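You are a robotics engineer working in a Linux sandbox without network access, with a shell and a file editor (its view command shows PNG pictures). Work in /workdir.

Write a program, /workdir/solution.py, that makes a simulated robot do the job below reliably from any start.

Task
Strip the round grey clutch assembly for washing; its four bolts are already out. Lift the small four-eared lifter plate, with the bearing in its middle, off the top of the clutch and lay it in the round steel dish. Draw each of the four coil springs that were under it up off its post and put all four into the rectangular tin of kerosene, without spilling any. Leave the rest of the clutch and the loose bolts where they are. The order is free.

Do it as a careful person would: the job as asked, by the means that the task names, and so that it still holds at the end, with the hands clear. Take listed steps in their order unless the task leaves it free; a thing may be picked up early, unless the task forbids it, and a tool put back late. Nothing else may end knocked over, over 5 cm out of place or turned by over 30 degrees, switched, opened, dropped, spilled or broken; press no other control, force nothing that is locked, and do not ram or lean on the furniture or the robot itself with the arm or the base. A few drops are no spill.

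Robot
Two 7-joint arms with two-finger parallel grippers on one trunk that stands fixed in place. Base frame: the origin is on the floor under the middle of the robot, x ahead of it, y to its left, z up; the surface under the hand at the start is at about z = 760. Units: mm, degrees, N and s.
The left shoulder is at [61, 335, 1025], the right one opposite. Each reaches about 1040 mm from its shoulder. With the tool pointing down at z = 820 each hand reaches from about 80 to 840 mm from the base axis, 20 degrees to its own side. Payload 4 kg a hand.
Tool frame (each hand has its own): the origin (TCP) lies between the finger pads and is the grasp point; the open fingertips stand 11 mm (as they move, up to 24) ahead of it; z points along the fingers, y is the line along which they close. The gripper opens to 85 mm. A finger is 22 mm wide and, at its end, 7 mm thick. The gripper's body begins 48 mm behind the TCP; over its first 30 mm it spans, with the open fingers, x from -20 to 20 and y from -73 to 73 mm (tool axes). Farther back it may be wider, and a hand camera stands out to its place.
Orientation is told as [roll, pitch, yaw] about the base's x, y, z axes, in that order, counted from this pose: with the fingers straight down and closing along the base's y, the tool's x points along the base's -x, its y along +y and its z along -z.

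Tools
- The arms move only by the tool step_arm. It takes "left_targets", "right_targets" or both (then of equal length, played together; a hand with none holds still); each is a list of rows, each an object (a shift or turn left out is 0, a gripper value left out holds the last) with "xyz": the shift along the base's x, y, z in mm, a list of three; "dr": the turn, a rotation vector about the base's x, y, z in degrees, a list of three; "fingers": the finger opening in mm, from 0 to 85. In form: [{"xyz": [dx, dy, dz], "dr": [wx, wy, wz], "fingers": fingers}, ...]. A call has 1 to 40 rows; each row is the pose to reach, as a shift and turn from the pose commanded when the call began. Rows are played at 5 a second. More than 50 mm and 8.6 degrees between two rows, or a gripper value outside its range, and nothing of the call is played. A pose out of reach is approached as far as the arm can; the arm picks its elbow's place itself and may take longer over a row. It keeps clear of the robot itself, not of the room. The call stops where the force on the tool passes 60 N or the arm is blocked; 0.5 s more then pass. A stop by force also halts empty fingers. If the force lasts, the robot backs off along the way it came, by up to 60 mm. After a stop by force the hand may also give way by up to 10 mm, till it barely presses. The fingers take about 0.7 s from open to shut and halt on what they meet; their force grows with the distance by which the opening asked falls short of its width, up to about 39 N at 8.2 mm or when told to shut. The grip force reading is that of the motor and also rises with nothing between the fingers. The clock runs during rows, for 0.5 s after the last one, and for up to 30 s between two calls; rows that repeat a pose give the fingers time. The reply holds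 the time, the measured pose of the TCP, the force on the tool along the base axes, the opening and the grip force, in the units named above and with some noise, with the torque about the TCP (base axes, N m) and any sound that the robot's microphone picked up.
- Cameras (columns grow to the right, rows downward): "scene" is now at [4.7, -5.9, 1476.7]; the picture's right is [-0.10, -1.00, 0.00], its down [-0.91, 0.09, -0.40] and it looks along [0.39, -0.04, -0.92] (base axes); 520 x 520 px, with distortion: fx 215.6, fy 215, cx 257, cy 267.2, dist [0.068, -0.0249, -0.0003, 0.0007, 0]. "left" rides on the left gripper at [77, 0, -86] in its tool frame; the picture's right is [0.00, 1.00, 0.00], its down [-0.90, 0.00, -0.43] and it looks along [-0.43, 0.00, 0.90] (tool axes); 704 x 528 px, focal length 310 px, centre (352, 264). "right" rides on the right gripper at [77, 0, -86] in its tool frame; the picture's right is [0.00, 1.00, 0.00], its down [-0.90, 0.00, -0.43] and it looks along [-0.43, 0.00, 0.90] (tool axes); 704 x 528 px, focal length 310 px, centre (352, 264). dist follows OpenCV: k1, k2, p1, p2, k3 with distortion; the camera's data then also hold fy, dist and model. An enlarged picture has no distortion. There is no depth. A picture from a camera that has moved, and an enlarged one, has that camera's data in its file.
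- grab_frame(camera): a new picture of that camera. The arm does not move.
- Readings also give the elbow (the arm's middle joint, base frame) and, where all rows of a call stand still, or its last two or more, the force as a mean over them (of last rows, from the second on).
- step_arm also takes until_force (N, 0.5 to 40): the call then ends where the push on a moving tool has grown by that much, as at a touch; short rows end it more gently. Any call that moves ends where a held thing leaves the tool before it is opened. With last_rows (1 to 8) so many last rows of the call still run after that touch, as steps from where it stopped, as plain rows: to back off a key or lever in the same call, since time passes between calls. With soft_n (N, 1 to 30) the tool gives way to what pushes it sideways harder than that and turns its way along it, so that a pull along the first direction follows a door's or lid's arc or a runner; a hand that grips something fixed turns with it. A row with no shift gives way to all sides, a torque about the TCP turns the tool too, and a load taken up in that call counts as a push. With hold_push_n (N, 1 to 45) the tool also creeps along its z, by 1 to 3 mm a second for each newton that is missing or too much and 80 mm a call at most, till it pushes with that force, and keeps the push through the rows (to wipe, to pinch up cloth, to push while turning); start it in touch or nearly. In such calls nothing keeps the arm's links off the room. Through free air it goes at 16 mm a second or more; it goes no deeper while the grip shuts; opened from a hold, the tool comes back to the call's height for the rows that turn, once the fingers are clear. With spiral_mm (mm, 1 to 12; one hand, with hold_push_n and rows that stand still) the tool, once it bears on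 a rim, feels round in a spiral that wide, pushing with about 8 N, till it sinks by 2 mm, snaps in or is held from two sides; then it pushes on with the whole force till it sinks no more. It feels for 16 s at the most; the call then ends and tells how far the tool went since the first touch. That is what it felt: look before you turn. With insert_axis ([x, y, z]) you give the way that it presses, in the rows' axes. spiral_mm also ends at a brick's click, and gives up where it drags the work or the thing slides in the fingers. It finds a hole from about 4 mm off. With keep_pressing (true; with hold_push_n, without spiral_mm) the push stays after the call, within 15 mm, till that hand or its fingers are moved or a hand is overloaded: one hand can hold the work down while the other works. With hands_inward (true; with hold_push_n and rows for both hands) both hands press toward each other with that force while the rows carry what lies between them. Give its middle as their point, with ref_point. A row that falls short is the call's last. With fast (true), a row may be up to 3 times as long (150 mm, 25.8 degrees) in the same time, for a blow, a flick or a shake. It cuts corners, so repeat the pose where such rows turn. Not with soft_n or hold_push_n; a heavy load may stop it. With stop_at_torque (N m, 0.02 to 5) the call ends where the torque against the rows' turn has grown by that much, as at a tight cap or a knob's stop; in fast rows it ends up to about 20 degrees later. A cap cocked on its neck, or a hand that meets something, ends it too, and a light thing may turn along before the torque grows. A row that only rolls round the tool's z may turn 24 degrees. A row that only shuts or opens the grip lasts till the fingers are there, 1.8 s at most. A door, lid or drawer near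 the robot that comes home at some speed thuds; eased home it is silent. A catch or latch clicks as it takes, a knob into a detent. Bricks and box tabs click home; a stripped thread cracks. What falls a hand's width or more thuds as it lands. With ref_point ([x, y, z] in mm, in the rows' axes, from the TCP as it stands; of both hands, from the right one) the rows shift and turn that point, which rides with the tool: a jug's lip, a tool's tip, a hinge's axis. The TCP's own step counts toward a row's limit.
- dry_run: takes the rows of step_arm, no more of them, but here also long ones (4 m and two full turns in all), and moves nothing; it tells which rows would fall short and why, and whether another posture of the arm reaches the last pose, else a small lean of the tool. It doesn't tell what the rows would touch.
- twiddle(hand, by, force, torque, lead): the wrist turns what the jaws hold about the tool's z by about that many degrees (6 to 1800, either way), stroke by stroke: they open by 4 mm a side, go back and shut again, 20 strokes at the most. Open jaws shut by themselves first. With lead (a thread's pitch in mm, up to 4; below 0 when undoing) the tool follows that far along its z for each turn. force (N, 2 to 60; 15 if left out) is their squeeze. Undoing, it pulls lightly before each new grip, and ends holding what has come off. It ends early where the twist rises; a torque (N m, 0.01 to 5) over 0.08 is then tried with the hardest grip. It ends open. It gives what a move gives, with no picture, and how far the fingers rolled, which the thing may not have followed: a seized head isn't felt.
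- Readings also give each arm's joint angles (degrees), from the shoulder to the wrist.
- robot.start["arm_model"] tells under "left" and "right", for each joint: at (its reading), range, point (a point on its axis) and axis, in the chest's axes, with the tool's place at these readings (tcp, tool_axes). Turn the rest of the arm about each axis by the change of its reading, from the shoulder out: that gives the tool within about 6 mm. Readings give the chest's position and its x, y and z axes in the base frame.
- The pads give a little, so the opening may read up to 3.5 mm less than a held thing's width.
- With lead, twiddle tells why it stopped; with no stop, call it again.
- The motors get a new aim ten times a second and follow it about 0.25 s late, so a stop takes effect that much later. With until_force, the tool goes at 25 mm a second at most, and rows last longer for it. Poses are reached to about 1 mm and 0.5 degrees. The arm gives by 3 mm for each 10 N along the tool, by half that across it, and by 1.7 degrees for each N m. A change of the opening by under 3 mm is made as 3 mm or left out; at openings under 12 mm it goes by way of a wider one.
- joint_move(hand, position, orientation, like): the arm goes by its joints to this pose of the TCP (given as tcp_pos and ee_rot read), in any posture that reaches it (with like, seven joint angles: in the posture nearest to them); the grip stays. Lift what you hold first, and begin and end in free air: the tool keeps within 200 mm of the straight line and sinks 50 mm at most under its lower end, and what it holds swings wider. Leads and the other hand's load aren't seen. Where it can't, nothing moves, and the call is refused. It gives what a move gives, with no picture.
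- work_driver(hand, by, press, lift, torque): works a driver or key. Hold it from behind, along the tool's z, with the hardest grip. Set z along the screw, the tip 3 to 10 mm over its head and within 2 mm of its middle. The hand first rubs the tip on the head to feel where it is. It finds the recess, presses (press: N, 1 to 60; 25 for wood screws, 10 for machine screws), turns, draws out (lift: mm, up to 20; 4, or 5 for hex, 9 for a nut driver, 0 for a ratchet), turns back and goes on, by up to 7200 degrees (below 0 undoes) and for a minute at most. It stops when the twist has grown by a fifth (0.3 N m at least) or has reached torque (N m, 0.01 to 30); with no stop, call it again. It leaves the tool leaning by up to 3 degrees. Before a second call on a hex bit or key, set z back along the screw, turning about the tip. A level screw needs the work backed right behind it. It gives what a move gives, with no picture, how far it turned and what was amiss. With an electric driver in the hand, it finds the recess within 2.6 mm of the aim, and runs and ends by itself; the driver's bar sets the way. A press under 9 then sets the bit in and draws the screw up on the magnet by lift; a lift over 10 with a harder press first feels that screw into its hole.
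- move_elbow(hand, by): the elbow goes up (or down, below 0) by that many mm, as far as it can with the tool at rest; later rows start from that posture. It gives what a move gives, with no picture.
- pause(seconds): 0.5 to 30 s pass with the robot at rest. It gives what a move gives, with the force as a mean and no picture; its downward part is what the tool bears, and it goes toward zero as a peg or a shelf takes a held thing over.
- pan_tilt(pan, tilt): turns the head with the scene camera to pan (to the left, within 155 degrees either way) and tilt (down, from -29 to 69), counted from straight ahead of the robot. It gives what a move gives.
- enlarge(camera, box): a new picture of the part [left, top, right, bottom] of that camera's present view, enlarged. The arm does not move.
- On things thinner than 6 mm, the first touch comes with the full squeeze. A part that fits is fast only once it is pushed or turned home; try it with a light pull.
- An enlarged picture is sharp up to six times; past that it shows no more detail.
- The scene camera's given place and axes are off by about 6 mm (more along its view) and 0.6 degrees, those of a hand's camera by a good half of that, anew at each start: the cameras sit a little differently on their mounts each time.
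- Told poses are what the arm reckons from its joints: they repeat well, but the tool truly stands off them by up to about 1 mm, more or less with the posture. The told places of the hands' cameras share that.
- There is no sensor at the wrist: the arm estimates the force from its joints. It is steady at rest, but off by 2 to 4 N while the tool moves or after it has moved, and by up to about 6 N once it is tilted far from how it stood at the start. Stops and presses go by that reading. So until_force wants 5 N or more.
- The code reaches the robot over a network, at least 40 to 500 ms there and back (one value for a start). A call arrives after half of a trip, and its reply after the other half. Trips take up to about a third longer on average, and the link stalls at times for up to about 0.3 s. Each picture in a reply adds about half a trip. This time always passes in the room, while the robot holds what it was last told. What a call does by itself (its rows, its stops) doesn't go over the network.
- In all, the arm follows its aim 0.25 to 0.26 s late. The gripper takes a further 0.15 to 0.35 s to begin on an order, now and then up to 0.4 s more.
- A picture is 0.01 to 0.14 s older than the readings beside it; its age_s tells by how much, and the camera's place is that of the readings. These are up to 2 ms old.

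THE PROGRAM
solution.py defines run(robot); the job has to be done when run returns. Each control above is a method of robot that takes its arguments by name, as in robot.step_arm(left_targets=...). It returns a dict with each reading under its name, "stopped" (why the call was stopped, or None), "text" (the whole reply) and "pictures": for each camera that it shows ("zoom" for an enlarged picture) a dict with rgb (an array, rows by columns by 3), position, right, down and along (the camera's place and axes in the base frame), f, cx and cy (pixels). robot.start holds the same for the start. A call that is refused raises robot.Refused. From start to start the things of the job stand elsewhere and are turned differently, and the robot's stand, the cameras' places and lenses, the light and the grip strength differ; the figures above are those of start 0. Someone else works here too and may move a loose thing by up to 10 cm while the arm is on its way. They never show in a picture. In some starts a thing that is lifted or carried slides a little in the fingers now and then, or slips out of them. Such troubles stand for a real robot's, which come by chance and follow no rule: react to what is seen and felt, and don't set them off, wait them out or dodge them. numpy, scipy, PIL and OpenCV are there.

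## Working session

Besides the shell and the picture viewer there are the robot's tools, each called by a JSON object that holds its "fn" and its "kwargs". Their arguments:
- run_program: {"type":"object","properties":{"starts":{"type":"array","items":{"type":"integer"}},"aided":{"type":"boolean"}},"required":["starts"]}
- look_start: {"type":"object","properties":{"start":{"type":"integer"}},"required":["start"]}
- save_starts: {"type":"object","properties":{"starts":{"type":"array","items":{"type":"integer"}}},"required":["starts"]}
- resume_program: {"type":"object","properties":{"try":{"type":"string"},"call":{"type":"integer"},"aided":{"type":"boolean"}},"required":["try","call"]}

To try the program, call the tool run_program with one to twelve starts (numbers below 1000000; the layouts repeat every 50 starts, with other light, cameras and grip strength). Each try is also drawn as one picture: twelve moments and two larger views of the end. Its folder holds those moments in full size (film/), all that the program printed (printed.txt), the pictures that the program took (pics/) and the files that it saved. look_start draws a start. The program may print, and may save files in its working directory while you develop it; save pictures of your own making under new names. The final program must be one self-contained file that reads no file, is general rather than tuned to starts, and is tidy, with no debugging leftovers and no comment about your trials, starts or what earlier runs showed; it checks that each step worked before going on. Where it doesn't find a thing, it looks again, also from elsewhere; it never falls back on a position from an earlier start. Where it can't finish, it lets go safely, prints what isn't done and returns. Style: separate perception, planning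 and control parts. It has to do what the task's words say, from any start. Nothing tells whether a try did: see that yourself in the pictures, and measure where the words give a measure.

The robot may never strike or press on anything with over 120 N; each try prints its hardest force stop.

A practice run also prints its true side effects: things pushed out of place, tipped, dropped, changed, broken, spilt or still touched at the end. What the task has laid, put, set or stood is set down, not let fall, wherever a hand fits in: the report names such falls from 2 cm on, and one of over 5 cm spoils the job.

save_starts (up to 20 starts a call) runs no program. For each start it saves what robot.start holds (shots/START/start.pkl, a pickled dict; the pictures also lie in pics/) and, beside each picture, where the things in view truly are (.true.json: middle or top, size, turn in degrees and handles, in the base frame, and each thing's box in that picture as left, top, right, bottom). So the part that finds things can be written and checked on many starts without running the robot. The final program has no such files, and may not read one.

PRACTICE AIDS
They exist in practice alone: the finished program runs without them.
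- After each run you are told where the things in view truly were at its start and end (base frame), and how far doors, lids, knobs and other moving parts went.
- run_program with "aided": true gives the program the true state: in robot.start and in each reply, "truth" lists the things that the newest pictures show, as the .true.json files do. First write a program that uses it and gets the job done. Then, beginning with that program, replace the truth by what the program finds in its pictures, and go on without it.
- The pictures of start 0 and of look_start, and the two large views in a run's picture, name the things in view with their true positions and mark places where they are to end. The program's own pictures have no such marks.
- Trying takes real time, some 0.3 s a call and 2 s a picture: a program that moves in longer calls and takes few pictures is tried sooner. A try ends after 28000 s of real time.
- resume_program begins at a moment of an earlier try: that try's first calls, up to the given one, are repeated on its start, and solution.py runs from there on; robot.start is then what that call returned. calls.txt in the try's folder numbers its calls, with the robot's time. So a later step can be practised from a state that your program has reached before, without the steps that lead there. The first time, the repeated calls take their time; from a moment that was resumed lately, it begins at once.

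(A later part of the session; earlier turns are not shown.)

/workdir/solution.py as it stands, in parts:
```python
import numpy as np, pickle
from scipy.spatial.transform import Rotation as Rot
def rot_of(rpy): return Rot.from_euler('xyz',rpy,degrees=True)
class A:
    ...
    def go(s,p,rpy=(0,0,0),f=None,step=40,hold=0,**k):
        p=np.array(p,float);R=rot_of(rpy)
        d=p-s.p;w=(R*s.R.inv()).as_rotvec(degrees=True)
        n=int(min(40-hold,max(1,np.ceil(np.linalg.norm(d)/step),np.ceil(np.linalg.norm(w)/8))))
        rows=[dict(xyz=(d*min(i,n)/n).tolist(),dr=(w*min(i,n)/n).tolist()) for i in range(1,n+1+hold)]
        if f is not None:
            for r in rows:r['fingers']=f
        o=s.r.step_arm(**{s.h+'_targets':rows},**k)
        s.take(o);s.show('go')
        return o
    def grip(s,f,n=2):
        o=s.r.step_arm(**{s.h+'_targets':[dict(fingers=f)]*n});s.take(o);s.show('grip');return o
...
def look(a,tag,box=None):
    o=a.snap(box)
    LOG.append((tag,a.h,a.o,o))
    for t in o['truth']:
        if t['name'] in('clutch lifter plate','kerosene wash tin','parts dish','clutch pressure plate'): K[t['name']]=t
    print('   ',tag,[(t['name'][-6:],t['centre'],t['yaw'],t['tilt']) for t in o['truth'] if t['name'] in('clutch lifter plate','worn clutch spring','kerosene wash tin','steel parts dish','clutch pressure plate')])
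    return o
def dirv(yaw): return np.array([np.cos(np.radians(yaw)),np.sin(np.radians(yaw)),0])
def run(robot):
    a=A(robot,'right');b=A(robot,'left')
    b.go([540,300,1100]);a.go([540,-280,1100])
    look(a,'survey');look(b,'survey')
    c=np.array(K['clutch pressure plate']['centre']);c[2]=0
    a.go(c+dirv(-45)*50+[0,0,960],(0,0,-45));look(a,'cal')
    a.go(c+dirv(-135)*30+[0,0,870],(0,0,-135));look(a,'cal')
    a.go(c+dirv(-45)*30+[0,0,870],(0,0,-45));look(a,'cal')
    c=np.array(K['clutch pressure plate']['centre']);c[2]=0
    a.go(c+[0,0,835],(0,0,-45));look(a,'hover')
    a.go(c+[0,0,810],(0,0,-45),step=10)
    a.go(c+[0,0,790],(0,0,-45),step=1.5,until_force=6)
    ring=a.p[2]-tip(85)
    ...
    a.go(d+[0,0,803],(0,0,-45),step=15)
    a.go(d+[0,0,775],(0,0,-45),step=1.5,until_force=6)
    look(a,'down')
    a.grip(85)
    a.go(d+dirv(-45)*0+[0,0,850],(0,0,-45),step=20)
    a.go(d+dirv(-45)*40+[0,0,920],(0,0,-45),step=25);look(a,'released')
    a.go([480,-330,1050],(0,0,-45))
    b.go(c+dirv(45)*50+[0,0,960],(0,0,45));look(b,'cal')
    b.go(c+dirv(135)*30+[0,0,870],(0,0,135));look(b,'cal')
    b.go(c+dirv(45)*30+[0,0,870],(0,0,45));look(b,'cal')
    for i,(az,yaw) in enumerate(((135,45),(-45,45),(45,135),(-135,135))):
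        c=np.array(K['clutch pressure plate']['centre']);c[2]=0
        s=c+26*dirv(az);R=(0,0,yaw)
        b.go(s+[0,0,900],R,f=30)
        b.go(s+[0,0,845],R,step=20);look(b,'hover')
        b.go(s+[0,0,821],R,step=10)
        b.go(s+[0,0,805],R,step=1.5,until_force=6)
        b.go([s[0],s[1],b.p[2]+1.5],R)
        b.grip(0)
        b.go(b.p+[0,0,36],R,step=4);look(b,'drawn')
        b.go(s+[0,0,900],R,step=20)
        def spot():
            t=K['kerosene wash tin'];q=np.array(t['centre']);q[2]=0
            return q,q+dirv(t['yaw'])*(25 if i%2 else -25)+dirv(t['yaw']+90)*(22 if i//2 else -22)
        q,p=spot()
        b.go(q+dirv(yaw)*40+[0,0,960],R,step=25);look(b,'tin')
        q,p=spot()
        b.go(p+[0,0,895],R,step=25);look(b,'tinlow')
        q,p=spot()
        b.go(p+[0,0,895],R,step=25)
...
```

```bash
cd /workdir; python3 - <<'E'
s=open('solution.py').read()
s=s.replace("import numpy as np, pickle\n","""import numpy as np, pickle, builtins
_F=open('log.txt','w')
def print(*a): builtins.print(*a,file=_F,flush=True)
""")
s=s.replace("p=np.array(p,float);R=rot_of(rpy)\n","p=np.array(p,float);R=rpy if isinstance(rpy,Rot) else s.lean(p,rpy[2])\n")
s=s.replace("    def grip(s","""    def lean(s,p,yaw):
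        S=np.array([60,330 if s.h=='left' else -330,1025.]);u=p-S;u[2]=0;u/=np.linalg.norm(u)
        for a in np.arange(0,40,.5):
            R=Rot.from_rotvec(np.cross(u,[0,0,1])*a,degrees=True)*rot_of((0,0,yaw))
            if np.linalg.norm(p+R.apply([0,0,309.5])-S)<724: break
        return R
    def grip(s""")
s=s.replace("'clutch pressure plate'): K","'ribbed clutch hub'): K").replace("K['clutch pressure plate']","K['ribbed clutch hub']")
s=s.replace("((135,45),(-45,45),(45,135),(-135,135))","((135,135),(-45,135),(45,135),(-135,135))")
s=s.replace("""    b.go(c+dirv(135)*30+[0,0,870],(0,0,135));look(b,'cal')
    b.go(c+dirv(45)*30+[0,0,870],(0,0,45));look(b,'cal')
""","""    b.go(c+dirv(45)*30+[0,0,870],(0,0,45));look(b,'cal')
    b.go(c+dirv(135)*30+[0,0,870],(0,0,135));look(b,'cal')
""")
s=s.replace("""        b.go(s+[0,0,845],R,step=20);look(b,'hover')
""","""        R=b.lean(s+[0,0,852],yaw)
        b.go(s+[0,0,845],R,step=20);look(b,'hover')
""")
s=s.replace("""look(b,'drawn')
""","""look(b,'drawn')
        R=(0,0,yaw)
""")
open('solution.py','w').write(s)
E
cp solution.py aided2.py
```

```text
(no output)
```

{"fn": "run_program", "kwargs": {"starts": [2,6,7,8,9,10,11,12,13,14,15,16], "aided": true}}

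```text
start 2: the program ran to its end; ended at 182 s after 124 calls; force stops 0; side effects: none; picture: runs/005_start2/film.png
truly, at the start (base frame, mm): clutch lifter plate middle [650.0, -1.0, 804.0], turned -90.0 degrees; parts dish top [667.0, -313.0, 774.0], turned 146.0 degrees; worn clutch spring middle [668.0, -19.0, 785.0], turned -90.0 degrees; kerosene wash tin middle [589.0, 334.0, 797.0], turned -22.0 degrees; worn clutch spring middle [668.0, 18.0, 785.0], turned -90.0 degrees; worn clutch spring middle [632.0, 18.0, 785.0], turned -90.0 degrees; worn clutch spring middle [632.0, -19.0, 785.0], turned -90.0 degrees; lifter bearing ring middle [650.0, 0.0, 804.0], turned to 0.0 degrees (shut 0.0, open 360.0); ribbed clutch hub middle [650.0, 0.0, 778.0], turned -90.0 degrees; clutch pressure plate middle [650.0, 0.0, 780.0], turned -90.0 degrees; steel parts dish middle [667.0, -313.0, 781.0], turned 146.0 degrees
truly, at the end (base frame, mm): clutch lifter plate middle [667.0, -315.0, 778.0], turned -90.0 degrees; parts dish top [667.0, -313.0, 774.0], turned 146.0 degrees; worn clutch spring middle [634.0, 105.0, 774.0], turned -111.0 degrees; kerosene wash tin middle [589.0, 334.0, 797.0], turned -22.0 degrees; lifter bearing ring middle [667.0, -314.0, 778.0], turned to -0.0 degrees (shut 0.0, open 360.0); steel parts dish middle [667.0, -313.0, 781.0], turned 146.0 degrees; ribbed clutch hub middle [650.0, 0.0, 778.0], turned -90.0 degrees; clutch pressure plate middle [650.0, 0.0, 780.0], turned -90.0 degrees; cylinder head middle [1017.0, 243.0, 806.0], turned -93.0 degrees
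truly, parts that move: lifter bearing ring turns from 0 (shut) to 360 (open) degrees: 0 at the start, 0 to 0 on the way, -0 at the end; main bearing ring turns from 0 (shut) to 360 (open) degrees: 0 at the start, 0 to 0 on the way, 0 at the end; connecting rod turns from 0 (shut) to 360 (open) degrees: 0 at the start, 0 to 0 on the way, 0 at the end

start 6: the program ran to its end; ended at 158 s after 124 calls; force stops 0; side effects: none; picture: runs/005_start6/film.png
truly, at the start (base frame, mm): clutch lifter plate middle [550.0, -51.0, 804.0], turned -90.0 degrees; parts dish top [425.0, -406.0, 774.0], turned -175.0 degrees; worn clutch spring middle [568.0, -69.0, 785.0], turned -90.0 degrees; kerosene wash tin middle [467.0, 185.0, 797.0], turned 9.0 degrees; worn clutch spring middle [568.0, -32.0, 785.0], turned -90.0 degrees; worn clutch spring middle [532.0, -32.0, 785.0], turned -90.0 degrees; worn clutch spring middle [532.0, -68.0, 785.0], turned -90.0 degrees; steel parts dish middle [425.0, -406.0, 781.0], turned -175.0 degrees; lifter bearing ring middle [550.0, -50.0, 804.0], turned to 0.0 degrees (shut 0.0, open 360.0); ribbed clutch hub middle [550.0, -50.0, 778.0], turned -90.0 degrees; clutch pressure plate middle [550.0, -50.0, 780.0], turned -90.0 degrees; clutch bolt middle [690.0, -169.0, 771.0], turned -90.0 degrees; clutch bolt middle [728.0, -214.0, 765.0], turned -5.0 degrees
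truly, at the end (base frame, mm): clutch lifter plate middle [425.0, -408.0, 778.0], turned -94.0 degrees; parts dish top [425.0, -406.0, 774.0], turned -175.0 degrees; kerosene wash tin middle [467.0, 185.0, 797.0], turned 9.0 degrees; lifter bearing ring middle [425.0, -407.0, 778.0], turned to 0.2 degrees (shut 0.0, open 360.0); steel parts dish middle [425.0, -406.0, 781.0], turned -175.0 degrees; ribbed clutch hub middle [550.0, -50.0, 778.0], turned -90.0 degrees; clutch pressure plate middle [550.0, -50.0, 780.0], turned -90.0 degrees; clutch bolt middle [690.0, -169.0, 771.0], turned -90.0 degrees; clutch bolt middle [728.0, -214.0, 765.0], turned -5.0 degrees; clutch bolt middle [753.0, -214.0, 765.0], turned 57.0 degrees; clutch bolt middle [756.0, -173.0, 765.0], turned 35.0 degrees; cylinder head middle [917.0, 193.0, 806.0], turned -93.0 degrees
truly, parts that move: lifter bearing ring turns from 0 (shut) to 360 (open) degrees: 0 at the start, 0 to 0.2 on the way, 0.2 at the end; main bearing ring turns from 0 (shut) to 360 (open) degrees: 0 at the start, 0 to 0 on the way, 0 at the end; connecting rod turns from 0 (shut) to 360 (open) degrees: 0 at the start, 0 to 0 on the way, 0 at the end; lower bearing ring turns from 0 (shut) to 360 (open) degrees: 0 at the start, 0 to 0 on the way, 0 at the end

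start 7: the program ran to its end; ended at 158 s after 124 calls; force stops 0; side effects: none; picture: runs/005_start7/film.png
truly, at the start (base frame, mm): clutch lifter plate middle [550.0, -1.0, 804.0], turned -90.0 degrees; parts dish top [401.0, -215.0, 774.0], turned 169.0 degrees; worn clutch spring middle [568.0, -19.0, 785.0], turned -90.0 degrees; kerosene wash tin middle [513.0, 186.0, 797.0], turned 89.0 degrees; worn clutch spring middle [568.0, 18.0, 785.0], turned -90.0 degrees; worn clutch spring middle [532.0, 18.0, 785.0], turned -90.0 degrees; worn clutch spring middle [532.0, -18.0, 785.0], turned -90.0 degrees; lifter bearing ring middle [550.0, 0.0, 804.0], turned to 0.0 degrees (shut 0.0, open 360.0); steel parts dish middle [401.0, -215.0, 781.0], turned 169.0 degrees; ribbed clutch hub middle [550.0, 0.0, 778.0], turned -90.0 degrees; clutch pressure plate middle [550.0, 0.0, 780.0], turned -90.0 degrees; clutch bolt middle [690.0, -119.0, 771.0], turned -90.0 degrees
truly, at the end (base frame, mm): clutch lifter plate middle [401.0, -217.0, 778.0], turned -90.0 degrees; parts dish top [401.0, -215.0, 774.0], turned 169.0 degrees; kerosene wash tin middle [513.0, 186.0, 797.0], turned 89.0 degrees; ribbed clutch hub middle [550.0, 0.0, 778.0], turned -90.0 degrees; clutch pressure plate middle [550.0, 0.0, 780.0], turned -90.0 degrees; lifter bearing ring middle [401.0, -216.0, 778.0], turned to -0.0 degrees (shut 0.0, open 360.0); steel parts dish middle [401.0, -215.0, 781.0], turned 169.0 degrees; cylinder head middle [917.0, 243.0, 806.0], turned -93.0 degrees; clutch bolt middle [690.0, -119.0, 771.0], turned -90.0 degrees; clutch bolt middle [728.0, -164.0, 765.0], turned -5.0 degrees; main bearing ring middle [932.0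, 76.0, 886.0], turned to 0.0 degrees (shut 0.0, open 360.0); crankshaft middle [932.0, 76.0, 883.0], turned -90.0 degrees; clutch bolt middle [753.0, -164.0, 765.0], turned 57.0 degrees; lower bearing ring middle [932.0, 76.0, 816.0], turned to 0.0 degrees (shut 0.0, open 360.0); flywheel rotor middle [932.0, 76.0, 786.0], turned -90.0 degrees; connecting rod middle [941.0, 39.0, 851.0], turned to 0.0 degrees (shut 0.0, open 360.0)
truly, parts that move: lifter bearing ring turns from 0 (shut) to 360 (open) degrees: 0 at the start, 0 to 0 on the way, -0 at the end; main bearing ring turns from 0 (shut) to 360 (open) degrees: 0 at the start, 0 to 0 on the way, 0 at the end; connecting rod turns from 0 (shut) to 360 (open) degrees: 0 at the start, 0 to 0 on the way, 0 at the end; lower bearing ring turns from 0 (shut) to 360 (open) degrees: 0 at the start, 0 to 0 on the way, 0 at the end

start 8: the program ran to its end; ended at 158 s after 124 calls; force stops 0; side effects: none; picture: runs/005_start8/film.png
truly, at the start (base frame, mm): clutch lifter plate middle [600.0, 49.0, 804.0], turned -90.0 degrees; parts dish top [491.0, -210.0, 774.0], turned 59.0 degrees; worn clutch spring middle [618.0, 31.0, 785.0], turned -90.0 degrees; kerosene wash tin middle [478.0, 317.0, 797.0], turned -130.0 degrees; worn clutch spring middle [618.0, 68.0, 785.0], turned -90.0 degrees; worn clutch spring middle [582.0, 68.0, 785.0], turned -90.0 degrees; worn clutch spring middle [582.0, 31.0, 785.0], turned -90.0 degrees; steel parts dish middle [491.0, -210.0, 781.0], turned 59.0 degrees; lifter bearing ring middle [600.0, 50.0, 804.0], turned to 0.0 degrees (shut 0.0, open 360.0); ribbed clutch hub middle [600.0, 50.0, 778.0], turned -90.0 degrees; clutch pressure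 plate middle [600.0, 50.0, 780.0], turned -90.0 degrees; clutch bolt middle [740.0, -69.0, 771.0], turned -90.0 degrees
truly, at the end (base frame, mm): clutch lifter plate middle [490.0, -211.0, 778.0], turned -90.0 degrees; parts dish top [491.0, -210.0, 774.0], turned 59.0 degrees; worn clutch spring middle [620.0, 35.0, 785.0], turned -90.0 degrees; kerosene wash tin middle [478.0, 317.0, 797.0], turned -130.0 degrees; worn clutch spring middle [584.0, 35.0, 785.0], turned -90.0 degrees; lifter bearing ring middle [490.0, -210.0, 778.0], turned to 0.0 degrees (shut 0.0, open 360.0); steel parts dish middle [491.0, -210.0, 781.0], turned 59.0 degrees; ribbed clutch hub middle [602.0, 53.0, 778.0], turned -90.0 degrees; clutch pressure plate middle [602.0, 53.0, 780.0], turned -90.0 degrees
truly, parts that move: lifter bearing ring turns from 0 (shut) to 360 (open) degrees: 0 at the start, 0 to 0 on the way, 0 at the end; main bearing ring turns from 0 (shut) to 360 (open) degrees: 0 at the start, 0 to 0 on the way, 0 at the end; connecting rod turns from 0 (shut) to 360 (open) degrees: 0 at the start, 0 to 0 on the way, 0 at the end

start 9: the program ran to its end; ended at 183 s after 124 calls; force stops 0; side effects: none; picture: runs/005_start9/film.png
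truly, at the start (base frame, mm): clutch lifter plate middle [600.0, -51.0, 804.0], turned -90.0 degrees; parts dish top [433.0, -307.0, 774.0], turned -110.0 degrees; worn clutch spring middle [618.0, -69.0, 785.0], turned -90.0 degrees; kerosene wash tin middle [545.0, 263.0, 797.0], turned 46.0 degrees; worn clutch spring middle [618.0, -32.0, 785.0], turned -90.0 degrees; worn clutch spring middle [582.0, -32.0, 785.0], turned -90.0 degrees; worn clutch spring middle [582.0, -69.0, 785.0], turned -90.0 degrees; steel parts dish middle [433.0, -307.0, 781.0], turned -110.0 degrees; lifter bearing ring middle [600.0, -50.0, 804.0], turned to 0.0 degrees (shut 0.0, open 360.0); ribbed clutch hub middle [600.0, -50.0, 778.0], turned -90.0 degrees; clutch pressure plate middle [600.0, -50.0, 780.0], turned -90.0 degrees
truly, at the end (base frame, mm): clutch lifter plate middle [433.0, -309.0, 778.0], turned -90.0 degrees; parts dish top [433.0, -307.0, 774.0], turned -110.0 degrees; kerosene wash tin middle [545.0, 263.0, 797.0], turned 46.0 degrees; lifter bearing ring middle [433.0, -308.0, 778.0], turned to 0.0 degrees (shut 0.0, open 360.0); steel parts dish middle [433.0, -307.0, 781.0], turned -110.0 degrees; ribbed clutch hub middle [600.0, -50.0, 778.0], turned -90.0 degrees; clutch pressure plate middle [600.0, -50.0, 780.0], turned -90.0 degrees; clutch bolt middle [740.0, -169.0, 771.0], turned -90.0 degrees; clutch bolt middle [778.0, -214.0, 765.0], turned -5.0 degrees; cylinder head middle [967.0, 193.0, 806.0], turned -93.0 degrees; clutch bolt middle [803.0, -214.0, 765.0], turned 57.0 degrees
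truly, parts that move: lifter bearing ring turns from 0 (shut) to 360 (open) degrees: 0 at the start, 0 to 0 on the way, 0 at the end; main bearing ring turns from 0 (shut) to 360 (open) degrees: 0 at the start, 0 to 0 on the way, 0 at the end; connecting rod turns from 0 (shut) to 360 (open) degrees: 0 at the start, 0 to 0 on the way, 0 at the end

start 10: the program ran to its end; ended at 174 s after 124 calls; force stops 0; side effects: none; picture: runs/005_start10/film.png
truly, at the start (base frame, mm): clutch lifter plate middle [650.0, 49.0, 804.0], turned -90.0 degrees; parts dish top [730.0, -415.0, 774.0], turned 166.0 degrees; worn clutch spring middle [668.0, 32.0, 785.0], turned -90.0 degrees; kerosene wash tin middle [643.0, 398.0, 797.0], turned -85.0 degrees; worn clutch spring middle [668.0, 68.0, 785.0], turned -90.0 degrees; worn clutch spring middle [632.0, 68.0, 785.0], turned -90.0 degrees; worn clutch spring middle [632.0, 32.0, 785.0], turned -90.0 degrees; lifter bearing ring middle [650.0, 50.0, 804.0], turned to 0.0 degrees (shut 0.0, open 360.0); ribbed clutch hub middle [650.0, 50.0, 778.0], turned -90.0 degrees
truly, at the end (base frame, mm): clutch lifter plate middle [730.0, -416.0, 778.0], turned -91.0 degrees; parts dish top [730.0, -415.0, 774.0], turned 166.0 degrees; kerosene wash tin middle [643.0, 398.0, 797.0], turned -85.0 degrees; lifter bearing ring middle [730.0, -415.0, 778.0], turned to -0.0 degrees (shut 0.0, open 360.0); steel parts dish middle [730.0, -415.0, 781.0], turned 166.0 degrees; cylinder head middle [1017.0, 293.0, 806.0], turned -93.0 degrees; ribbed clutch hub middle [650.0, 50.0, 778.0], turned -90.0 degrees; clutch pressure plate middle [650.0, 50.0, 780.0], turned -90.0 degrees; torn cardboard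 sheet middle [998.0, 677.0, 762.0], turned -90.0 degrees; wash tub middle [863.0, 819.0, 838.0], turned -95.0 degrees
truly, parts that move: lifter bearing ring turns from 0 (shut) to 360 (open) degrees: 0 at the start, 0 to 0 on the way, -0 at the end; main bearing ring turns from 0 (shut) to 360 (open) degrees: 0 at the start, 0 to 0 on the way, 0 at the end; connecting rod turns from 0 (shut) to 360 (open) degrees: 0 at the start, 0 to 0 on the way, 0 at the end; lower bearing ring turns from 0 (shut) to 360 (open) degrees: 0 at the start, 0 to 0 on the way, 0 at the end

start 11: the program ran to its end; ended at 160 s after 124 calls; force stops 0; side effects: none; picture: runs/005_start11/film.png
truly, at the start (base frame, mm): clutch lifter plate middle [550.0, 49.0, 804.0], turned -90.0 degrees; parts dish top [545.0, -141.0, 774.0], turned -99.0 degrees; worn clutch spring middle [568.0, 31.0, 785.0], turned -90.0 degrees; kerosene wash tin middle [482.0, 366.0, 797.0], turned 27.0 degrees; worn clutch spring middle [568.0, 68.0, 785.0], turned -90.0 degrees; worn clutch spring middle [532.0, 68.0, 785.0], turned -90.0 degrees; worn clutch spring middle [532.0, 32.0, 785.0], turned -90.0 degrees; steel parts dish middle [545.0, -141.0, 781.0], turned -99.0 degrees; lifter bearing ring middle [550.0, 50.0, 804.0], turned to 0.0 degrees (shut 0.0, open 360.0); ribbed clutch hub middle [550.0, 50.0, 778.0], turned -90.0 degrees; clutch pressure plate middle [550.0, 50.0, 780.0], turned -90.0 degrees
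truly, at the end (base frame, mm): clutch lifter plate middle [544.0, -142.0, 778.0], turned -90.0 degrees; parts dish top [545.0, -141.0, 774.0], turned -99.0 degrees; worn clutch spring middle [568.0, 31.0, 785.0], turned -90.0 degrees; kerosene wash tin middle [482.0, 366.0, 797.0], turned 27.0 degrees; worn clutch spring middle [532.0, 32.0, 785.0], turned -90.0 degrees; lifter bearing ring middle [544.0, -141.0, 778.0], turned to 0.0 degrees (shut 0.0, open 360.0); steel parts dish middle [545.0, -141.0, 781.0], turned -99.0 degrees; ribbed clutch hub middle [550.0, 50.0, 778.0], turned -90.0 degrees; clutch pressure plate middle [550.0, 50.0, 780.0], turned -90.0 degrees; clutch bolt middle [690.0, -69.0, 771.0], turned -90.0 degrees; clutch bolt middle [728.0, -114.0, 765.0], turned -5.0 degrees; cylinder head middle [917.0, 293.0, 806.0], turned -93.0 degrees; clutch bolt middle [753.0, -114.0, 765.0], turned 57.0 degrees
truly, parts that move: lifter bearing ring turns from 0 (shut) to 360 (open) degrees: 0 at the start, 0 to 0 on the way, 0 at the end; main bearing ring turns from 0 (shut) to 360 (open) degrees: 0 at the start, 0 to 0 on the way, 0 at the end; connecting rod turns from 0 (shut) to 360 (open) degrees: 0 at the start, 0 to 0 on the way, 0 at the end

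start 12: the program ran to its end; ended at 163 s after 124 calls; force stops 0; side effects: none; picture: runs/005_start12/film.png
truly, at the start (base frame, mm): clutch lifter plate middle [650.0, -51.0, 804.0], turned -90.0 degrees; parts dish top [657.0, -490.0, 774.0], turned -142.0 degrees; worn clutch spring middle [668.0, -69.0, 785.0], turned -90.0 degrees; kerosene wash tin middle [625.0, 303.0, 797.0], turned -97.0 degrees; worn clutch spring middle [668.0, -32.0, 785.0], turned -90.0 degrees; worn clutch spring middle [632.0, -32.0, 785.0], turned -90.0 degrees; worn clutch spring middle [632.0, -69.0, 785.0], turned -90.0 degrees; lifter bearing ring middle [650.0, -50.0, 804.0], turned to 0.0 degrees (shut 0.0, open 360.0); ribbed clutch hub middle [650.0, -50.0, 778.0], turned -90.0 degrees; clutch pressure plate middle [650.0, -50.0, 780.0], turned -90.0 degrees
truly, at the end (base frame, mm): clutch lifter plate middle [657.0, -492.0, 778.0], turned -91.0 degrees; parts dish top [657.0, -490.0, 774.0], turned -142.0 degrees; kerosene wash tin middle [625.0, 303.0, 797.0], turned -97.0 degrees; lifter bearing ring middle [657.0, -491.0, 778.0], turned to -0.0 degrees (shut 0.0, open 360.0); steel parts dish middle [657.0, -490.0, 781.0], turned -142.0 degrees; cylinder head middle [1017.0, 193.0, 806.0], turned -93.0 degrees; ribbed clutch hub middle [650.0, -50.0, 778.0], turned -90.0 degrees; clutch pressure plate middle [650.0, -50.0, 780.0], turned -90.0 degrees; torn cardboard sheet middle [998.0, 577.0, 762.0], turned -90.0 degrees; clutch bolt middle [790.0, -169.0, 771.0], turned -90.0 degrees
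truly, parts that move: lifter bearing ring turns from 0 (shut) to 360 (open) degrees: 0 at the start, 0 to 0 on the way, -0 at the end; main bearing ring turns from 0 (shut) to 360 (open) degrees: 0 at the start, 0 to 0 on the way, 0 at the end; connecting rod turns from 0 (shut) to 360 (open) degrees: 0 at the start, 0 to 0 on the way, 0 at the end

start 13: the program ran to its end; ended at 194 s after 124 calls; force stops 0; side effects: none; picture: runs/005_start13/film.png
truly, at the start (base frame, mm): clutch lifter plate middle [600.0, 49.0, 804.0], turned -90.0 degrees; parts dish top [777.0, -326.0, 774.0], turned -98.0 degrees; worn clutch spring middle [618.0, 31.0, 785.0], turned -90.0 degrees; kerosene wash tin middle [545.0, 243.0, 797.0], turned -151.0 degrees; worn clutch spring middle [618.0, 68.0, 785.0], turned -90.0 degrees; worn clutch spring middle [582.0, 68.0, 785.0], turned -90.0 degrees; worn clutch spring middle [582.0, 31.0, 785.0], turned -90.0 degrees; lifter bearing ring middle [600.0, 50.0, 804.0], turned to 0.0 degrees (shut 0.0, open 360.0); ribbed clutch hub middle [600.0, 50.0, 778.0], turned -90.0 degrees; clutch pressure plate middle [600.0, 50.0, 780.0], turned -90.0 degrees; clutch bolt middle [740.0, -69.0, 771.0], turned -90.0 degrees
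truly, at the end (base frame, mm): clutch lifter plate middle [776.0, -327.0, 778.0], turned -90.0 degrees; parts dish top [777.0, -326.0, 774.0], turned -98.0 degrees; kerosene wash tin middle [545.0, 243.0, 797.0], turned -151.0 degrees; ribbed clutch hub middle [600.0, 50.0, 778.0], turned -90.0 degrees; clutch pressure plate middle [600.0, 50.0, 780.0], turned -90.0 degrees; lifter bearing ring middle [776.0, -326.0, 778.0], turned to -0.0 degrees (shut 0.0, open 360.0); steel parts dish middle [777.0, -326.0, 781.0], turned -98.0 degrees; cylinder head middle [967.0, 293.0, 806.0], turned -93.0 degrees; clutch bolt middle [740.0, -69.0, 771.0], turned -90.0 degrees; main bearing ring middle [982.0, 126.0, 886.0], turned to 0.0 degrees (shut 0.0, open 360.0); crankshaft middle [982.0, 126.0, 883.0], turned -90.0 degrees
truly, parts that move: lifter bearing ring turns from 0 (shut) to 360 (open) degrees: 0 at the start, 0 to 0 on the way, -0 at the end; main bearing ring turns from 0 (shut) to 360 (open) degrees: 0 at the start, 0 to 0 on the way, 0 at the end; connecting rod turns from 0 (shut) to 360 (open) degrees: 0 at the start, 0 to 0 on the way, 0 at the end; left carton flap turns from 0 (shut) to 200 (open) degrees: 183.1 at the start, 183.1 to 183.1 on the way, 183.1 at the end

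start 14: the program ran to its end; ended at 167 s after 124 calls; force stops 0; side effects: none; picture: runs/005_start14/film.png
truly, at the start (base frame, mm): clutch lifter plate middle [600.0, -1.0, 804.0], turned -90.0 degrees; parts dish top [745.0, -370.0, 774.0], turned -158.0 degrees; kerosene wash tin middle [639.0, 209.0, 797.0], turned -53.0 degrees; worn clutch spring middle [618.0, 18.0, 785.0], turned -90.0 degrees; worn clutch spring middle [582.0, 18.0, 785.0], turned -90.0 degrees; worn clutch spring middle [582.0, -18.0, 785.0], turned -90.0 degrees; lifter bearing ring middle [600.0, 0.0, 804.0], turned to 0.0 degrees (shut 0.0, open 360.0); ribbed clutch hub middle [600.0, 0.0, 778.0], turned -90.0 degrees; clutch pressure plate middle [600.0, 0.0, 780.0], turned -90.0 degrees
truly, at the end (base frame, mm): clutch lifter plate middle [746.0, -372.0, 778.0], turned -90.0 degrees; parts dish top [745.0, -370.0, 774.0], turned -158.0 degrees; kerosene wash tin middle [639.0, 209.0, 797.0], turned -53.0 degrees; ribbed clutch hub middle [600.0, 0.0, 778.0], turned -90.0 degrees; clutch pressure plate middle [600.0, 0.0, 780.0], turned -90.0 degrees; cylinder head middle [967.0, 243.0, 806.0], turned -93.0 degrees; main bearing ring middle [982.0, 76.0, 886.0], turned to 0.0 degrees (shut 0.0, open 360.0); crankshaft middle [982.0, 76.0, 883.0], turned -90.0 degrees; lifter bearing ring middle [746.0, -371.0, 778.0], turned to 0.0 degrees (shut 0.0, open 360.0); steel parts dish middle [745.0, -370.0, 781.0], turned -158.0 degrees; flywheel rotor middle [982.0, 76.0, 786.0], turned -90.0 degrees; connecting rod middle [991.0, 39.0, 851.0], turned to 0.0 degrees (shut 0.0, open 360.0); clutch bolt middle [740.0, -119.0, 771.0], turned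 -90.0 degrees; crumpled paper wrapper middle [1052.0, 163.0, 772.0], its own corners [[1033.0, 191.0, 776.0], [1032.0, 135.0, 766.0], [1068.0, 136.0, 769.0], [1070.0, 188.0, 782.0]], 66% lying open; clutch bolt middle [806.0, -123.0, 765.0], turned 35.0 degrees; clutch bolt middle [778.0, -163.0, 765.0], turned -5.0 degrees
truly, parts that move: lifter bearing ring turns from 0 (shut) to 360 (open) degrees: 0 at the start, 0 to 0 on the way, 0 at the end; main bearing ring turns from 0 (shut) to 360 (open) degrees: 0 at the start, 0 to 0 on the way, 0 at the end; connecting rod turns from 0 (shut) to 360 (open) degrees: 0 at the start, 0 to 0 on the way, 0 at the end; left carton flap turns from 0 (shut) to 200 (open) degrees: 183.1 at the start, 183.1 to 183.1 on the way, 183.1 at the end; lower bearing ring turns from 0 (shut) to 360 (open) degrees: 0 at the start, 0 to 0 on the way, 0 at the end

start 15: the program ran to its end; ended at 198 s after 124 calls; force stops 0; side effects: none; picture: runs/005_start15/film.png
truly, at the start (base frame, mm): clutch lifter plate middle [650.0, -51.0, 804.0], turned -90.0 degrees; parts dish top [753.0, -372.0, 774.0], turned 49.0 degrees; worn clutch spring middle [668.0, -69.0, 785.0], turned -90.0 degrees; kerosene wash tin middle [477.0, 239.0, 797.0], turned -85.0 degrees; worn clutch spring middle [668.0, -32.0, 785.0], turned -90.0 degrees; worn clutch spring middle [632.0, -32.0, 785.0], turned -90.0 degrees; worn clutch spring middle [632.0, -69.0, 785.0], turned -90.0 degrees; lifter bearing ring middle [650.0, -50.0, 804.0], turned to 0.0 degrees (shut 0.0, open 360.0); ribbed clutch hub middle [650.0, -50.0, 778.0], turned -90.0 degrees; clutch pressure plate middle [650.0, -50.0, 780.0], turned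 -90.0 degrees; steel parts dish middle [753.0, -372.0, 781.0], turned 49.0 degrees; clutch bolt middle [790.0, -169.0, 771.0], turned -90.0 degrees
truly, at the end (base frame, mm): clutch lifter plate middle [753.0, -373.0, 778.0], turned -91.0 degrees; parts dish top [753.0, -372.0, 774.0], turned 49.0 degrees; kerosene wash tin middle [477.0, 239.0, 797.0], turned -85.0 degrees; steel parts dish middle [753.0, -372.0, 781.0], turned 49.0 degrees; ribbed clutch hub middle [650.0, -50.0, 778.0], turned -90.0 degrees; clutch pressure plate middle [650.0, -50.0, 780.0], turned -90.0 degrees; clutch bolt middle [790.0, -169.0, 771.0], turned -90.0 degrees
truly, parts that move: lifter bearing ring turns from 0 (shut) to 360 (open) degrees: 0 at the start, 0 to 0 on the way, -0 at the end; main bearing ring turns from 0 (shut) to 360 (open) degrees: 0 at the start, 0 to 0 on the way, 0 at the end; connecting rod turns from 0 (shut) to 360 (open) degrees: 0 at the start, 0 to 0 on the way, 0 at the end; lower bearing ring turns from 0 (shut) to 360 (open) degrees: 0 at the start, 0 to 0 on the way, 0 at the end

start 16: the program ran to its end; ended at 176 s after 124 calls; force stops 0; side effects: none; picture: runs/005_start16/film.png
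truly, at the start (base frame, mm): clutch lifter plate middle [600.0, 49.0, 804.0], turned -90.0 degrees; parts dish top [682.0, -378.0, 774.0], turned 100.0 degrees; worn clutch spring middle [618.0, 31.0, 785.0], turned -90.0 degrees; kerosene wash tin middle [535.0, 323.0, 797.0], turned -75.0 degrees; worn clutch spring middle [618.0, 68.0, 785.0], turned -90.0 degrees; worn clutch spring middle [582.0, 68.0, 785.0], turned -90.0 degrees; worn clutch spring middle [582.0, 31.0, 785.0], turned -90.0 degrees; lifter bearing ring middle [600.0, 50.0, 804.0], turned to 0.0 degrees (shut 0.0, open 360.0); ribbed clutch hub middle [600.0, 50.0, 778.0], turned -90.0 degrees; clutch pressure plate middle [600.0, 50.0, 780.0], turned -90.0 degrees
truly, at the end (base frame, mm): clutch lifter plate middle [682.0, -380.0, 778.0], turned -93.0 degrees; parts dish top [682.0, -378.0, 774.0], turned 100.0 degrees; kerosene wash tin middle [535.0, 323.0, 797.0], turned -75.0 degrees; lifter bearing ring middle [682.0, -379.0, 778.0], turned to -0.1 degrees (shut 0.0, open 360.0); steel parts dish middle [682.0, -378.0, 781.0], turned 100.0 degrees; ribbed clutch hub middle [600.0, 50.0, 778.0], turned -90.0 degrees; clutch pressure plate middle [600.0, 50.0, 780.0], turned -90.0 degrees; cylinder head middle [967.0, 293.0, 806.0], turned -93.0 degrees
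truly, parts that move: lifter bearing ring turns from 0 (shut) to 360 (open) degrees: 0 at the start, -0.1 to 0 on the way, -0.1 at the end; main bearing ring turns from 0 (shut) to 360 (open) degrees: 0 at the start, 0 to 0 on the way, 0 at the end; connecting rod turns from 0 (shut) to 360 (open) degrees: 0 at the start, 0 to 0 on the way, 0 at the end; left carton flap turns from 0 (shut) to 200 (open) degrees: 183.1 at the start, 183.1 to 183.1 on the way, 183.1 at the end
```

```bash
cd /workdir; cat > ana2.py <<'E'
import pickle,sys,numpy as np,glob
for f in sys.argv[1:]:
    L=pickle.load(open(f+'/log.pkl','rb'))
    print('==',f)
    last={};seq=[];out=[]
    for tag,h,o,p in L:
        T=p['truth'];tcp=np.array(o[h+'_tcp_pos'])
        for t in T:
            if t['name'] in('kerosene wash tin','steel parts dish','ribbed clutch hub'):
                c=np.array(t['centre'])
                if t['name'] in last and np.abs(c-last[t['name']]).max()>1.5: print(f" [MOVED {t['name']} {last[t['name']]}->{c} before {tag}]")
                last[t['name']]=c
        if tag in('gripped','lift','lifted','dish','dishlow','down','drawn','tin','tinlow'):
            c=[t for t in T if t['name']==('clutch lifter plate' if h=='right' else 'worn clutch spring')]
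            if tag in('gripped','drawn'): seq=[];out.append(seq)
            if c:
                t=min(c,key=lambda t:np.linalg.norm(t['centre']-tcp))
                seq.append((tag,o[h+'_opening'],np.round(t['centre']-tcp).astype(int),t['tilt']))
    for s in out:
        d=np.array([x[2] for x in s])
        if np.ptp(d,axis=0).max()>3 or max(x[3] for x in s)>6 or min(x[1] for x in s)<14 or (s[0][0]=='drawn' and abs(d[0,2]+31)>2): print('  ',' '.join(f"{x[0]} w{x[1]} {x[2].tolist()} t{x[3]}" for x in s))
E
python3 ana2.py runs/005_start*; grep -h "leave\|left the\|slip\|thud\|sound\|heard" runs/005_start*/log.txt | cut -c1-330
```

```text
== runs/005_start10
== runs/005_start11
   drawn w0.0 [2, 13, -108] t0
   drawn w0.0 [-1, -12, -90] t0
== runs/005_start12
== runs/005_start13
   gripped w70.4 [-2, -1, -12] t0 lift w70.4 [-1, -1, -12] t0 lifted w70.4 [-1, -1, -12] t1 dish w70.4 [0, -2, -12] t7 dishlow w70.4 [-2, -2, -12] t1 down w70.4 [-2, -1, -12] t0
== runs/005_start14
== runs/005_start15
== runs/005_start16
   drawn w15.5 [0, 0, -31] t0 tin w15.5 [0, 1, -28] t0 tinlow w15.5 [0, 1, -27] t0
== runs/005_start2
   drawn w17.2 [0, 0, -32] t1 tin w0.0 [11, -38, -150] t0
== runs/005_start6
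== runs/005_start7
== runs/005_start8
 [MOVED ribbed clutch hub [600.  50. 778.]->[603.  53. 778.] before drawn]
   drawn w0.0 [12, -6, -115] t0
   drawn w15.7 [2, -2, -36] t0 tin w15.7 [2, -2, -36] t0 tinlow w15.7 [2, -2, -35] t0
   drawn w0.0 [2, -27, -116] t0
== runs/005_start9
go 100.3 [622.9, 142.8, 926.1] [0.0, 0.6, 135.3] F [0.1, -1.8, 0.7] w 0.0 33.5 ['heard: thud', 'stopped in row 7 (left hand): the held thing left the tool; the commanded pose is now the measured one']
```

```bash
cd /workdir; for s in 8 11; do echo == $s; grep "^go\|^grip" runs/005_start$s/log.txt | cut -c1-150 | sed -n 38,52p; done; echo; grep "^go\|^grip" runs/005_start2/log.txt | grep -B3 -A2 "w 0.0" | head -8 | cut -c1-250;  grep "^go\|^grip" runs/005_start9/log.txt | grep -B3 -A3 "thud" | cut -c1-250; grep -A8 thud runs/005_start9/log.txt | grep "^ " | cut -c1-400
```

```text
== 8
grip 71.6 [477.5, 350.5, 809.0] [-0.3, -0.2, 134.9] F [-1.3, 1.3, -0.6] w 30.0 0.0 []
go 73.2 [477.4, 350.0, 900.0] [0.3, 0.2, 135.0] F [-0.1, -0.3, -0.9] w 30.0 0.0 []
go 75.9 [599.4, 73.9, 900.1] [-0.1, 0.1, 135.0] F [-1.1, 1.7, -2.4] w 30.0 0.1 []
go 76.7 [600.5, 74.2, 898.4] [-0.2, 0.1, 135.6] F [-1.3, -0.3, -0.5] w 30.0 0.1 []
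go 77.6 [602.7, 73.2, 895.3] [-0.2, 0.1, 135.6] F [-0.9, 0.3, -2.3] w 30.0 0.0 []
go 78.8 [603.8, 72.6, 891.7] [0.0, 0.5, 136.1] F [-3.1, 1.7, 0.0] w 30.0 0.0 []
go 79.6 [603.8, 72.6, 891.5] [0.1, 0.5, 136.1] F [-3.1, 1.7, -0.1] w 30.0 0.0 []
grip 81.2 [603.8, 72.6, 891.5] [0.1, 0.5, 136.1] F [-3.0, 1.8, -0.1] w 0.0 19.1 []
go 82.3 [605.7, 74.0, 900.1] [0.1, 0.5, 136.1] F [-0.9, 2.9, -3.7] w 0.0 19.4 []
go 83.3 [605.7, 74.0, 899.9] [0.1, 0.5, 136.1] F [-1.2, 2.9, -3.6] w 0.0 19.3 []
go 86.6 [449.4, 345.2, 960.3] [-0.3, 0.0, 135.0] F [0.3, 1.3, 0.0] w 0.0 19.2 []
go 87.9 [445.4, 312.0, 894.4] [0.1, 0.1, 135.1] F [-1.5, 0.6, -1.1] w 0.0 19.2 []
go 88.9 [445.4, 312.1, 894.8] [0.1, 0.2, 135.1] F [-1.5, 0.7, -0.9] w 0.0 19.1 []
go 90.5 [444.7, 311.9, 821.9] [0.0, -0.4, 135.1] F [-0.3, 0.4, -0.6] w 0.0 19.6 []
go 95.5 [445.1, 312.0, 790.5] [0.2, 0.1, 135.1] F [-1.2, 2.1, -1.4] w 0.0 19.6 []
== 11
grip 72.9 [469.7, 335.9, 809.2] [0.0, 0.1, 134.9] F [2.2, 0.1, 0.9] w 29.6 0.1 []
go 74.6 [470.1, 334.8, 900.1] [0.1, -0.3, 134.9] F [0.9, 1.3, 0.6] w 29.6 0.1 []
go 77.4 [560.6, 56.5, 899.8] [-0.1, 0.0, 135.1] F [1.1, 1.2, 0.6] w 29.6 0.0 []
go 78.2 [562.0, 55.6, 897.0] [0.1, 0.4, 135.6] F [0.3, 0.7, -0.2] w 29.6 0.1 []
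go 79.2 [563.2, 55.6, 890.8] [0.1, 0.4, 135.6] F [0.7, 0.0, -0.9] w 29.6 0.1 []
go 81.0 [565.8, 53.8, 881.0] [0.1, 0.4, 136.1] F [0.3, 0.5, 1.7] w 29.6 0.0 []
go 81.8 [565.8, 53.8, 881.1] [0.1, 0.4, 136.1] F [0.3, 0.6, 1.7] w 29.6 0.1 []
grip 83.3 [565.8, 53.8, 881.1] [0.1, 0.4, 136.1] F [0.4, 0.6, 1.7] w 0.0 28.2 []
go 84.7 [566.3, 54.8, 893.0] [0.1, 0.4, 136.1] F [0.4, -0.3, -0.1] w 0.0 28.1 []
go 85.7 [566.4, 54.8, 893.2] [0.1, 0.4, 136.1] F [0.4, -0.3, -0.2] w 0.0 27.7 []
go 89.3 [453.8, 395.6, 960.0] [0.0, 0.6, 135.0] F [0.6, 1.1, -0.2] w 0.0 28.2 []
go 90.9 [514.2, 356.6, 894.4] [0.1, -0.5, 135.0] F [0.6, 1.1, 1.2] w 0.0 28.3 []
go 91.8 [514.9, 358.4, 895.9] [0.0, -0.3, 135.0] F [1.6, 0.2, 0.7] w 0.0 27.8 []
go 93.5 [513.9, 357.2, 821.0] [-0.2, 0.4, 135.0] F [2.3, 2.9, 1.0] w 0.0 27.5 []
go 98.3 [514.5, 357.6, 790.4] [0.2, 0.2, 135.0] F [2.0, 2.1, 0.0] w 0.0 28.0 []

grip 94.0 [668.4, -18.5, 816.3] [0.0, 0.5, 134.6] F [1.6, 0.1, 0.8] w 17.2 41.9 []
go 96.5 [668.4, -18.3, 852.5] [-0.1, -0.4, 135.0] F [1.7, -0.2, 0.0] w 17.2 41.9 []
go 98.2 [667.8, -18.3, 899.3] [-0.3, 0.3, 135.0] F [-0.1, -0.3, 0.8] w 17.2 41.4 []
go 100.3 [622.9, 142.8, 926.1] [0.0, 0.6, 135.3] F [0.1, -1.8, 0.7] w 0.0 33.5 ['heard: thud', 'stopped in row 7 (left hand): the held thing left the tool; the commanded pose is now the measured one']
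go 102.7 [603.7, 304.2, 895.0] [0.3, 0.1, 134.8] F [0.6, 0.4, 0.4] w 0.0 34.1 []
go 103.9 [603.6, 304.3, 895.1] [-0.2, 0.2, 135.4] F [0.7, 0.5, 0.5] w 0.0 34.0 []
go 105.8 [604.3, 304.1, 821.4] [-0.3, -0.2, 135.1] F [0.0, 0.0, 0.8] w 0.0 33.7 []
go 110.9 [604.0, 303.9, 790.6] [0.4, 0.0, 134.6] F [0.2, -1.0, 2.1] w 0.0 33.6 []
```

```bash
cd /workdir; python3 - <<'E'
import pickle,numpy as np
for s in (8,11):
    L=pickle.load(open(f'runs/005_start{s}/log.pkl','rb'))
    print(s)
    for tag,h,o,p in L[11:26]:
        print(tag,h,o[h+'_tcp_pos'],o[h+'_joint angles'],o[h+'_elbow'],o['stopped'] and o['stopped'][:30])
    if s==8: print(L[20][2]['text']); print(L[20][2].keys())
E
```

```text
8
down right [490.4, -210.3, 790.5] [7.6, 39.2, -11.5, 105.5, 12.3, 36.2, 108.2] [323.0, -300.1, 1352.1] stopped in row 11 (right hand)
released right [519.9, -238.0, 921.1] [0.6, 29.7, -15.8, 92.5, 9.0, 59.0, 116.1] [267.0, -332.9, 1390.9] None
cal left [626.2, 108.1, 974.4] [175.5, -63.2, 96.4, 54.0, 64.5, 100.8, 88.7] [433.1, 347.0, 1220.1] None
cal left [624.7, 93.0, 927.3] [175.2, -67.3, 95.4, 59.3, 68.0, 96.7, 82.0] [446.1, 350.0, 1192.9] None
cal left [578.6, 71.5, 871.2] [175.1, -63.3, 108.4, 73.2, 59.0, 81.8, -16.6] [433.0, 348.0, 1219.0] None
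hover left [581.7, 68.8, 843.9] [174.7, -69.0, 103.4, 73.6, 65.9, 83.9, -19.6] [450.0, 353.2, 1180.9] None
drawn left [581.8, 68.3, 852.5] [174.7, -68.3, 103.1, 73.2, 65.4, 84.4, -19.3] [448.1, 352.0, 1186.0] None
tin left [449.2, 344.5, 959.6] [125.6, -56.0, 79.3, 105.8, 54.4, 89.4, -9.4] [269.8, 605.0, 1265.0] None
tinlow left [478.1, 350.7, 894.6] [129.1, -61.6, 87.6, 106.7, 62.3, 84.3, -9.9] [300.1, 607.1, 1231.1] None
released left [477.4, 350.0, 900.0] [128.7, -61.4, 86.9, 106.3, 61.4, 84.6, -9.4] [297.9, 609.0, 1231.9] None
hover left [600.5, 74.2, 898.4] [175.3, -71.4, 90.9, 66.0, 72.8, 96.7, -17.8] [455.9, 349.8, 1165.1] None
drawn left [605.7, 74.0, 900.1] [175.4, -69.6, 94.2, 65.0, 69.9, 94.3, -16.5] [452.0, 349.1, 1177.0] None
tin left [449.4, 345.2, 960.3] [127.6, -61.3, 74.0, 105.7, 58.3, 95.9, -14.1] [291.1, 614.0, 1232.0] None
tinlow left [445.4, 312.0, 894.4] [132.5, -65.5, 80.5, 112.6, 63.9, 88.7, -22.0] [324.9, 602.9, 1205.0] None
released left [445.2, 311.7, 900.3] [132.6, -65.0, 79.9, 112.3, 63.4, 89.3, -22.0] [324.1, 601.9, 1208.1] None
clock: 73.2
left_tcp_pos: [477.4, 350.0, 900.0]
left_ee_rot: [0.3, 0.2, 135.0]
left_wrist_force: [-0.1, -0.3, -0.9]
left_ft_torque: [0.02, 0.01, -0.07]
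left_opening: 30.0
left_finger_force: 0.0
left_joint angles: [128.7, -61.4, 86.9, 106.3, 61.4, 84.6, -9.4]
left_elbow: [297.9, 609.0, 1231.9]
right_tcp_pos: [479.3, -329.8, 1049.0]
right_ee_rot: [0.0, 0.0, -45.3]
right_wrist_force: [-0.4, -1.1, 0.2]
right_ft_torque: [0.26, 0.02, 0.09]
right_opening: 85.3
right_finger_force: 0.1
right_joint angles: [-12.1, 16.6, -16.2, 87.0, 4.7, 77.1, 130.2]
right_elbow: [174.9, -360.1, 1428.9]
left joints allow a turn about the tool's z of: [190.0, -220.0]
chest position: [-0.0, -0.1, 1024.8]
chest axes: [[1.0, 0.0, 0.0], [0.0, 1.0, 0.0], [0.0, 0.0, 1.0]]
head pan, tilt: [11.6, 49.0]
dict_keys(['stopped', 'text', 'clock', 'left_tcp_pos', 'left_ee_rot', 'left_wrist_force', 'left_ft_torque', 'left_opening', 'left_finger_force', 'left_joint angles', 'left_elbow', 'right_tcp_pos', 'right_ee_rot', 'right_wrist_force', 'right_ft_torque', 'right_opening', 'right_finger_force', 'right_joint angles', 'right_elbow', "left joints allow a turn about the tool's z of", 'chest position', 'chest axes', 'head pan, tilt', 'truth', 'pictures'])
11
down right [544.9, -140.9, 790.2] [9.4, 47.2, -19.9, 89.3, 20.0, 47.1, 98.0] [364.0, -285.1, 1312.0] stopped in row 12 (right hand)
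released right [573.1, -169.6, 920.2] [4.1, 39.2, -23.7, 77.4, 16.1, 66.7, 105.3] [324.0, -317.0, 1351.8] None
cal left [584.8, 85.8, 960.9] [175.3, -56.3, 107.8, 64.8, 52.4, 90.3, 80.4] [406.0, 345.0, 1264.0] None
cal left [572.2, 70.5, 869.8] [175.3, -62.0, 110.3, 74.5, 57.2, 80.2, 73.3] [429.0, 345.9, 1227.0] None
cal left [528.6, 71.8, 869.3] [175.3, -55.0, 117.0, 83.9, 50.0, 72.1, -19.2] [401.1, 343.0, 1270.8] None
hover left [531.9, 67.7, 844.7] [175.3, -58.8, 115.3, 84.3, 54.5, 71.9, -21.4] [416.9, 345.0, 1246.9] None
drawn left [531.5, 67.4, 852.5] [175.2, -58.4, 114.5, 84.0, 54.2, 72.8, -21.8] [414.9, 346.0, 1249.8] None
tin left [453.8, 394.8, 960.1] [118.0, -46.0, 91.0, 104.1, 47.0, 79.4, 7.7] [210.1, 587.9, 1322.1] None
tinlow left [469.0, 334.4, 894.5] [131.0, -49.5, 100.3, 108.0, 52.3, 71.2, -4.0] [276.9, 559.9, 1302.9] None
released left [470.1, 334.8, 900.1] [130.7, -49.3, 99.5, 107.5, 51.9, 72.0, -3.1] [274.9, 560.0, 1303.9] None
hover left [562.0, 55.6, 897.0] [175.3, -71.1, 89.2, 73.5, 72.0, 95.6, -25.4] [454.9, 351.0, 1166.9] None
drawn left [566.3, 54.8, 893.0] [175.5, -68.9, 94.0, 72.6, 68.7, 92.2, -24.0] [449.8, 347.9, 1181.9] None
tin left [453.8, 395.6, 960.0] [121.6, -64.0, 72.4, 104.2, 60.2, 98.4, -7.3] [265.0, 645.0, 1215.1] None
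tinlow left [514.2, 356.6, 894.4] [132.8, -69.6, 82.6, 99.2, 68.4, 94.1, -9.0] [334.0, 609.9, 1178.0] None
released left [514.2, 357.6, 900.1] [132.4, -68.7, 82.4, 99.1, 67.8, 93.9, -8.6] [330.9, 610.1, 1183.9] None
```

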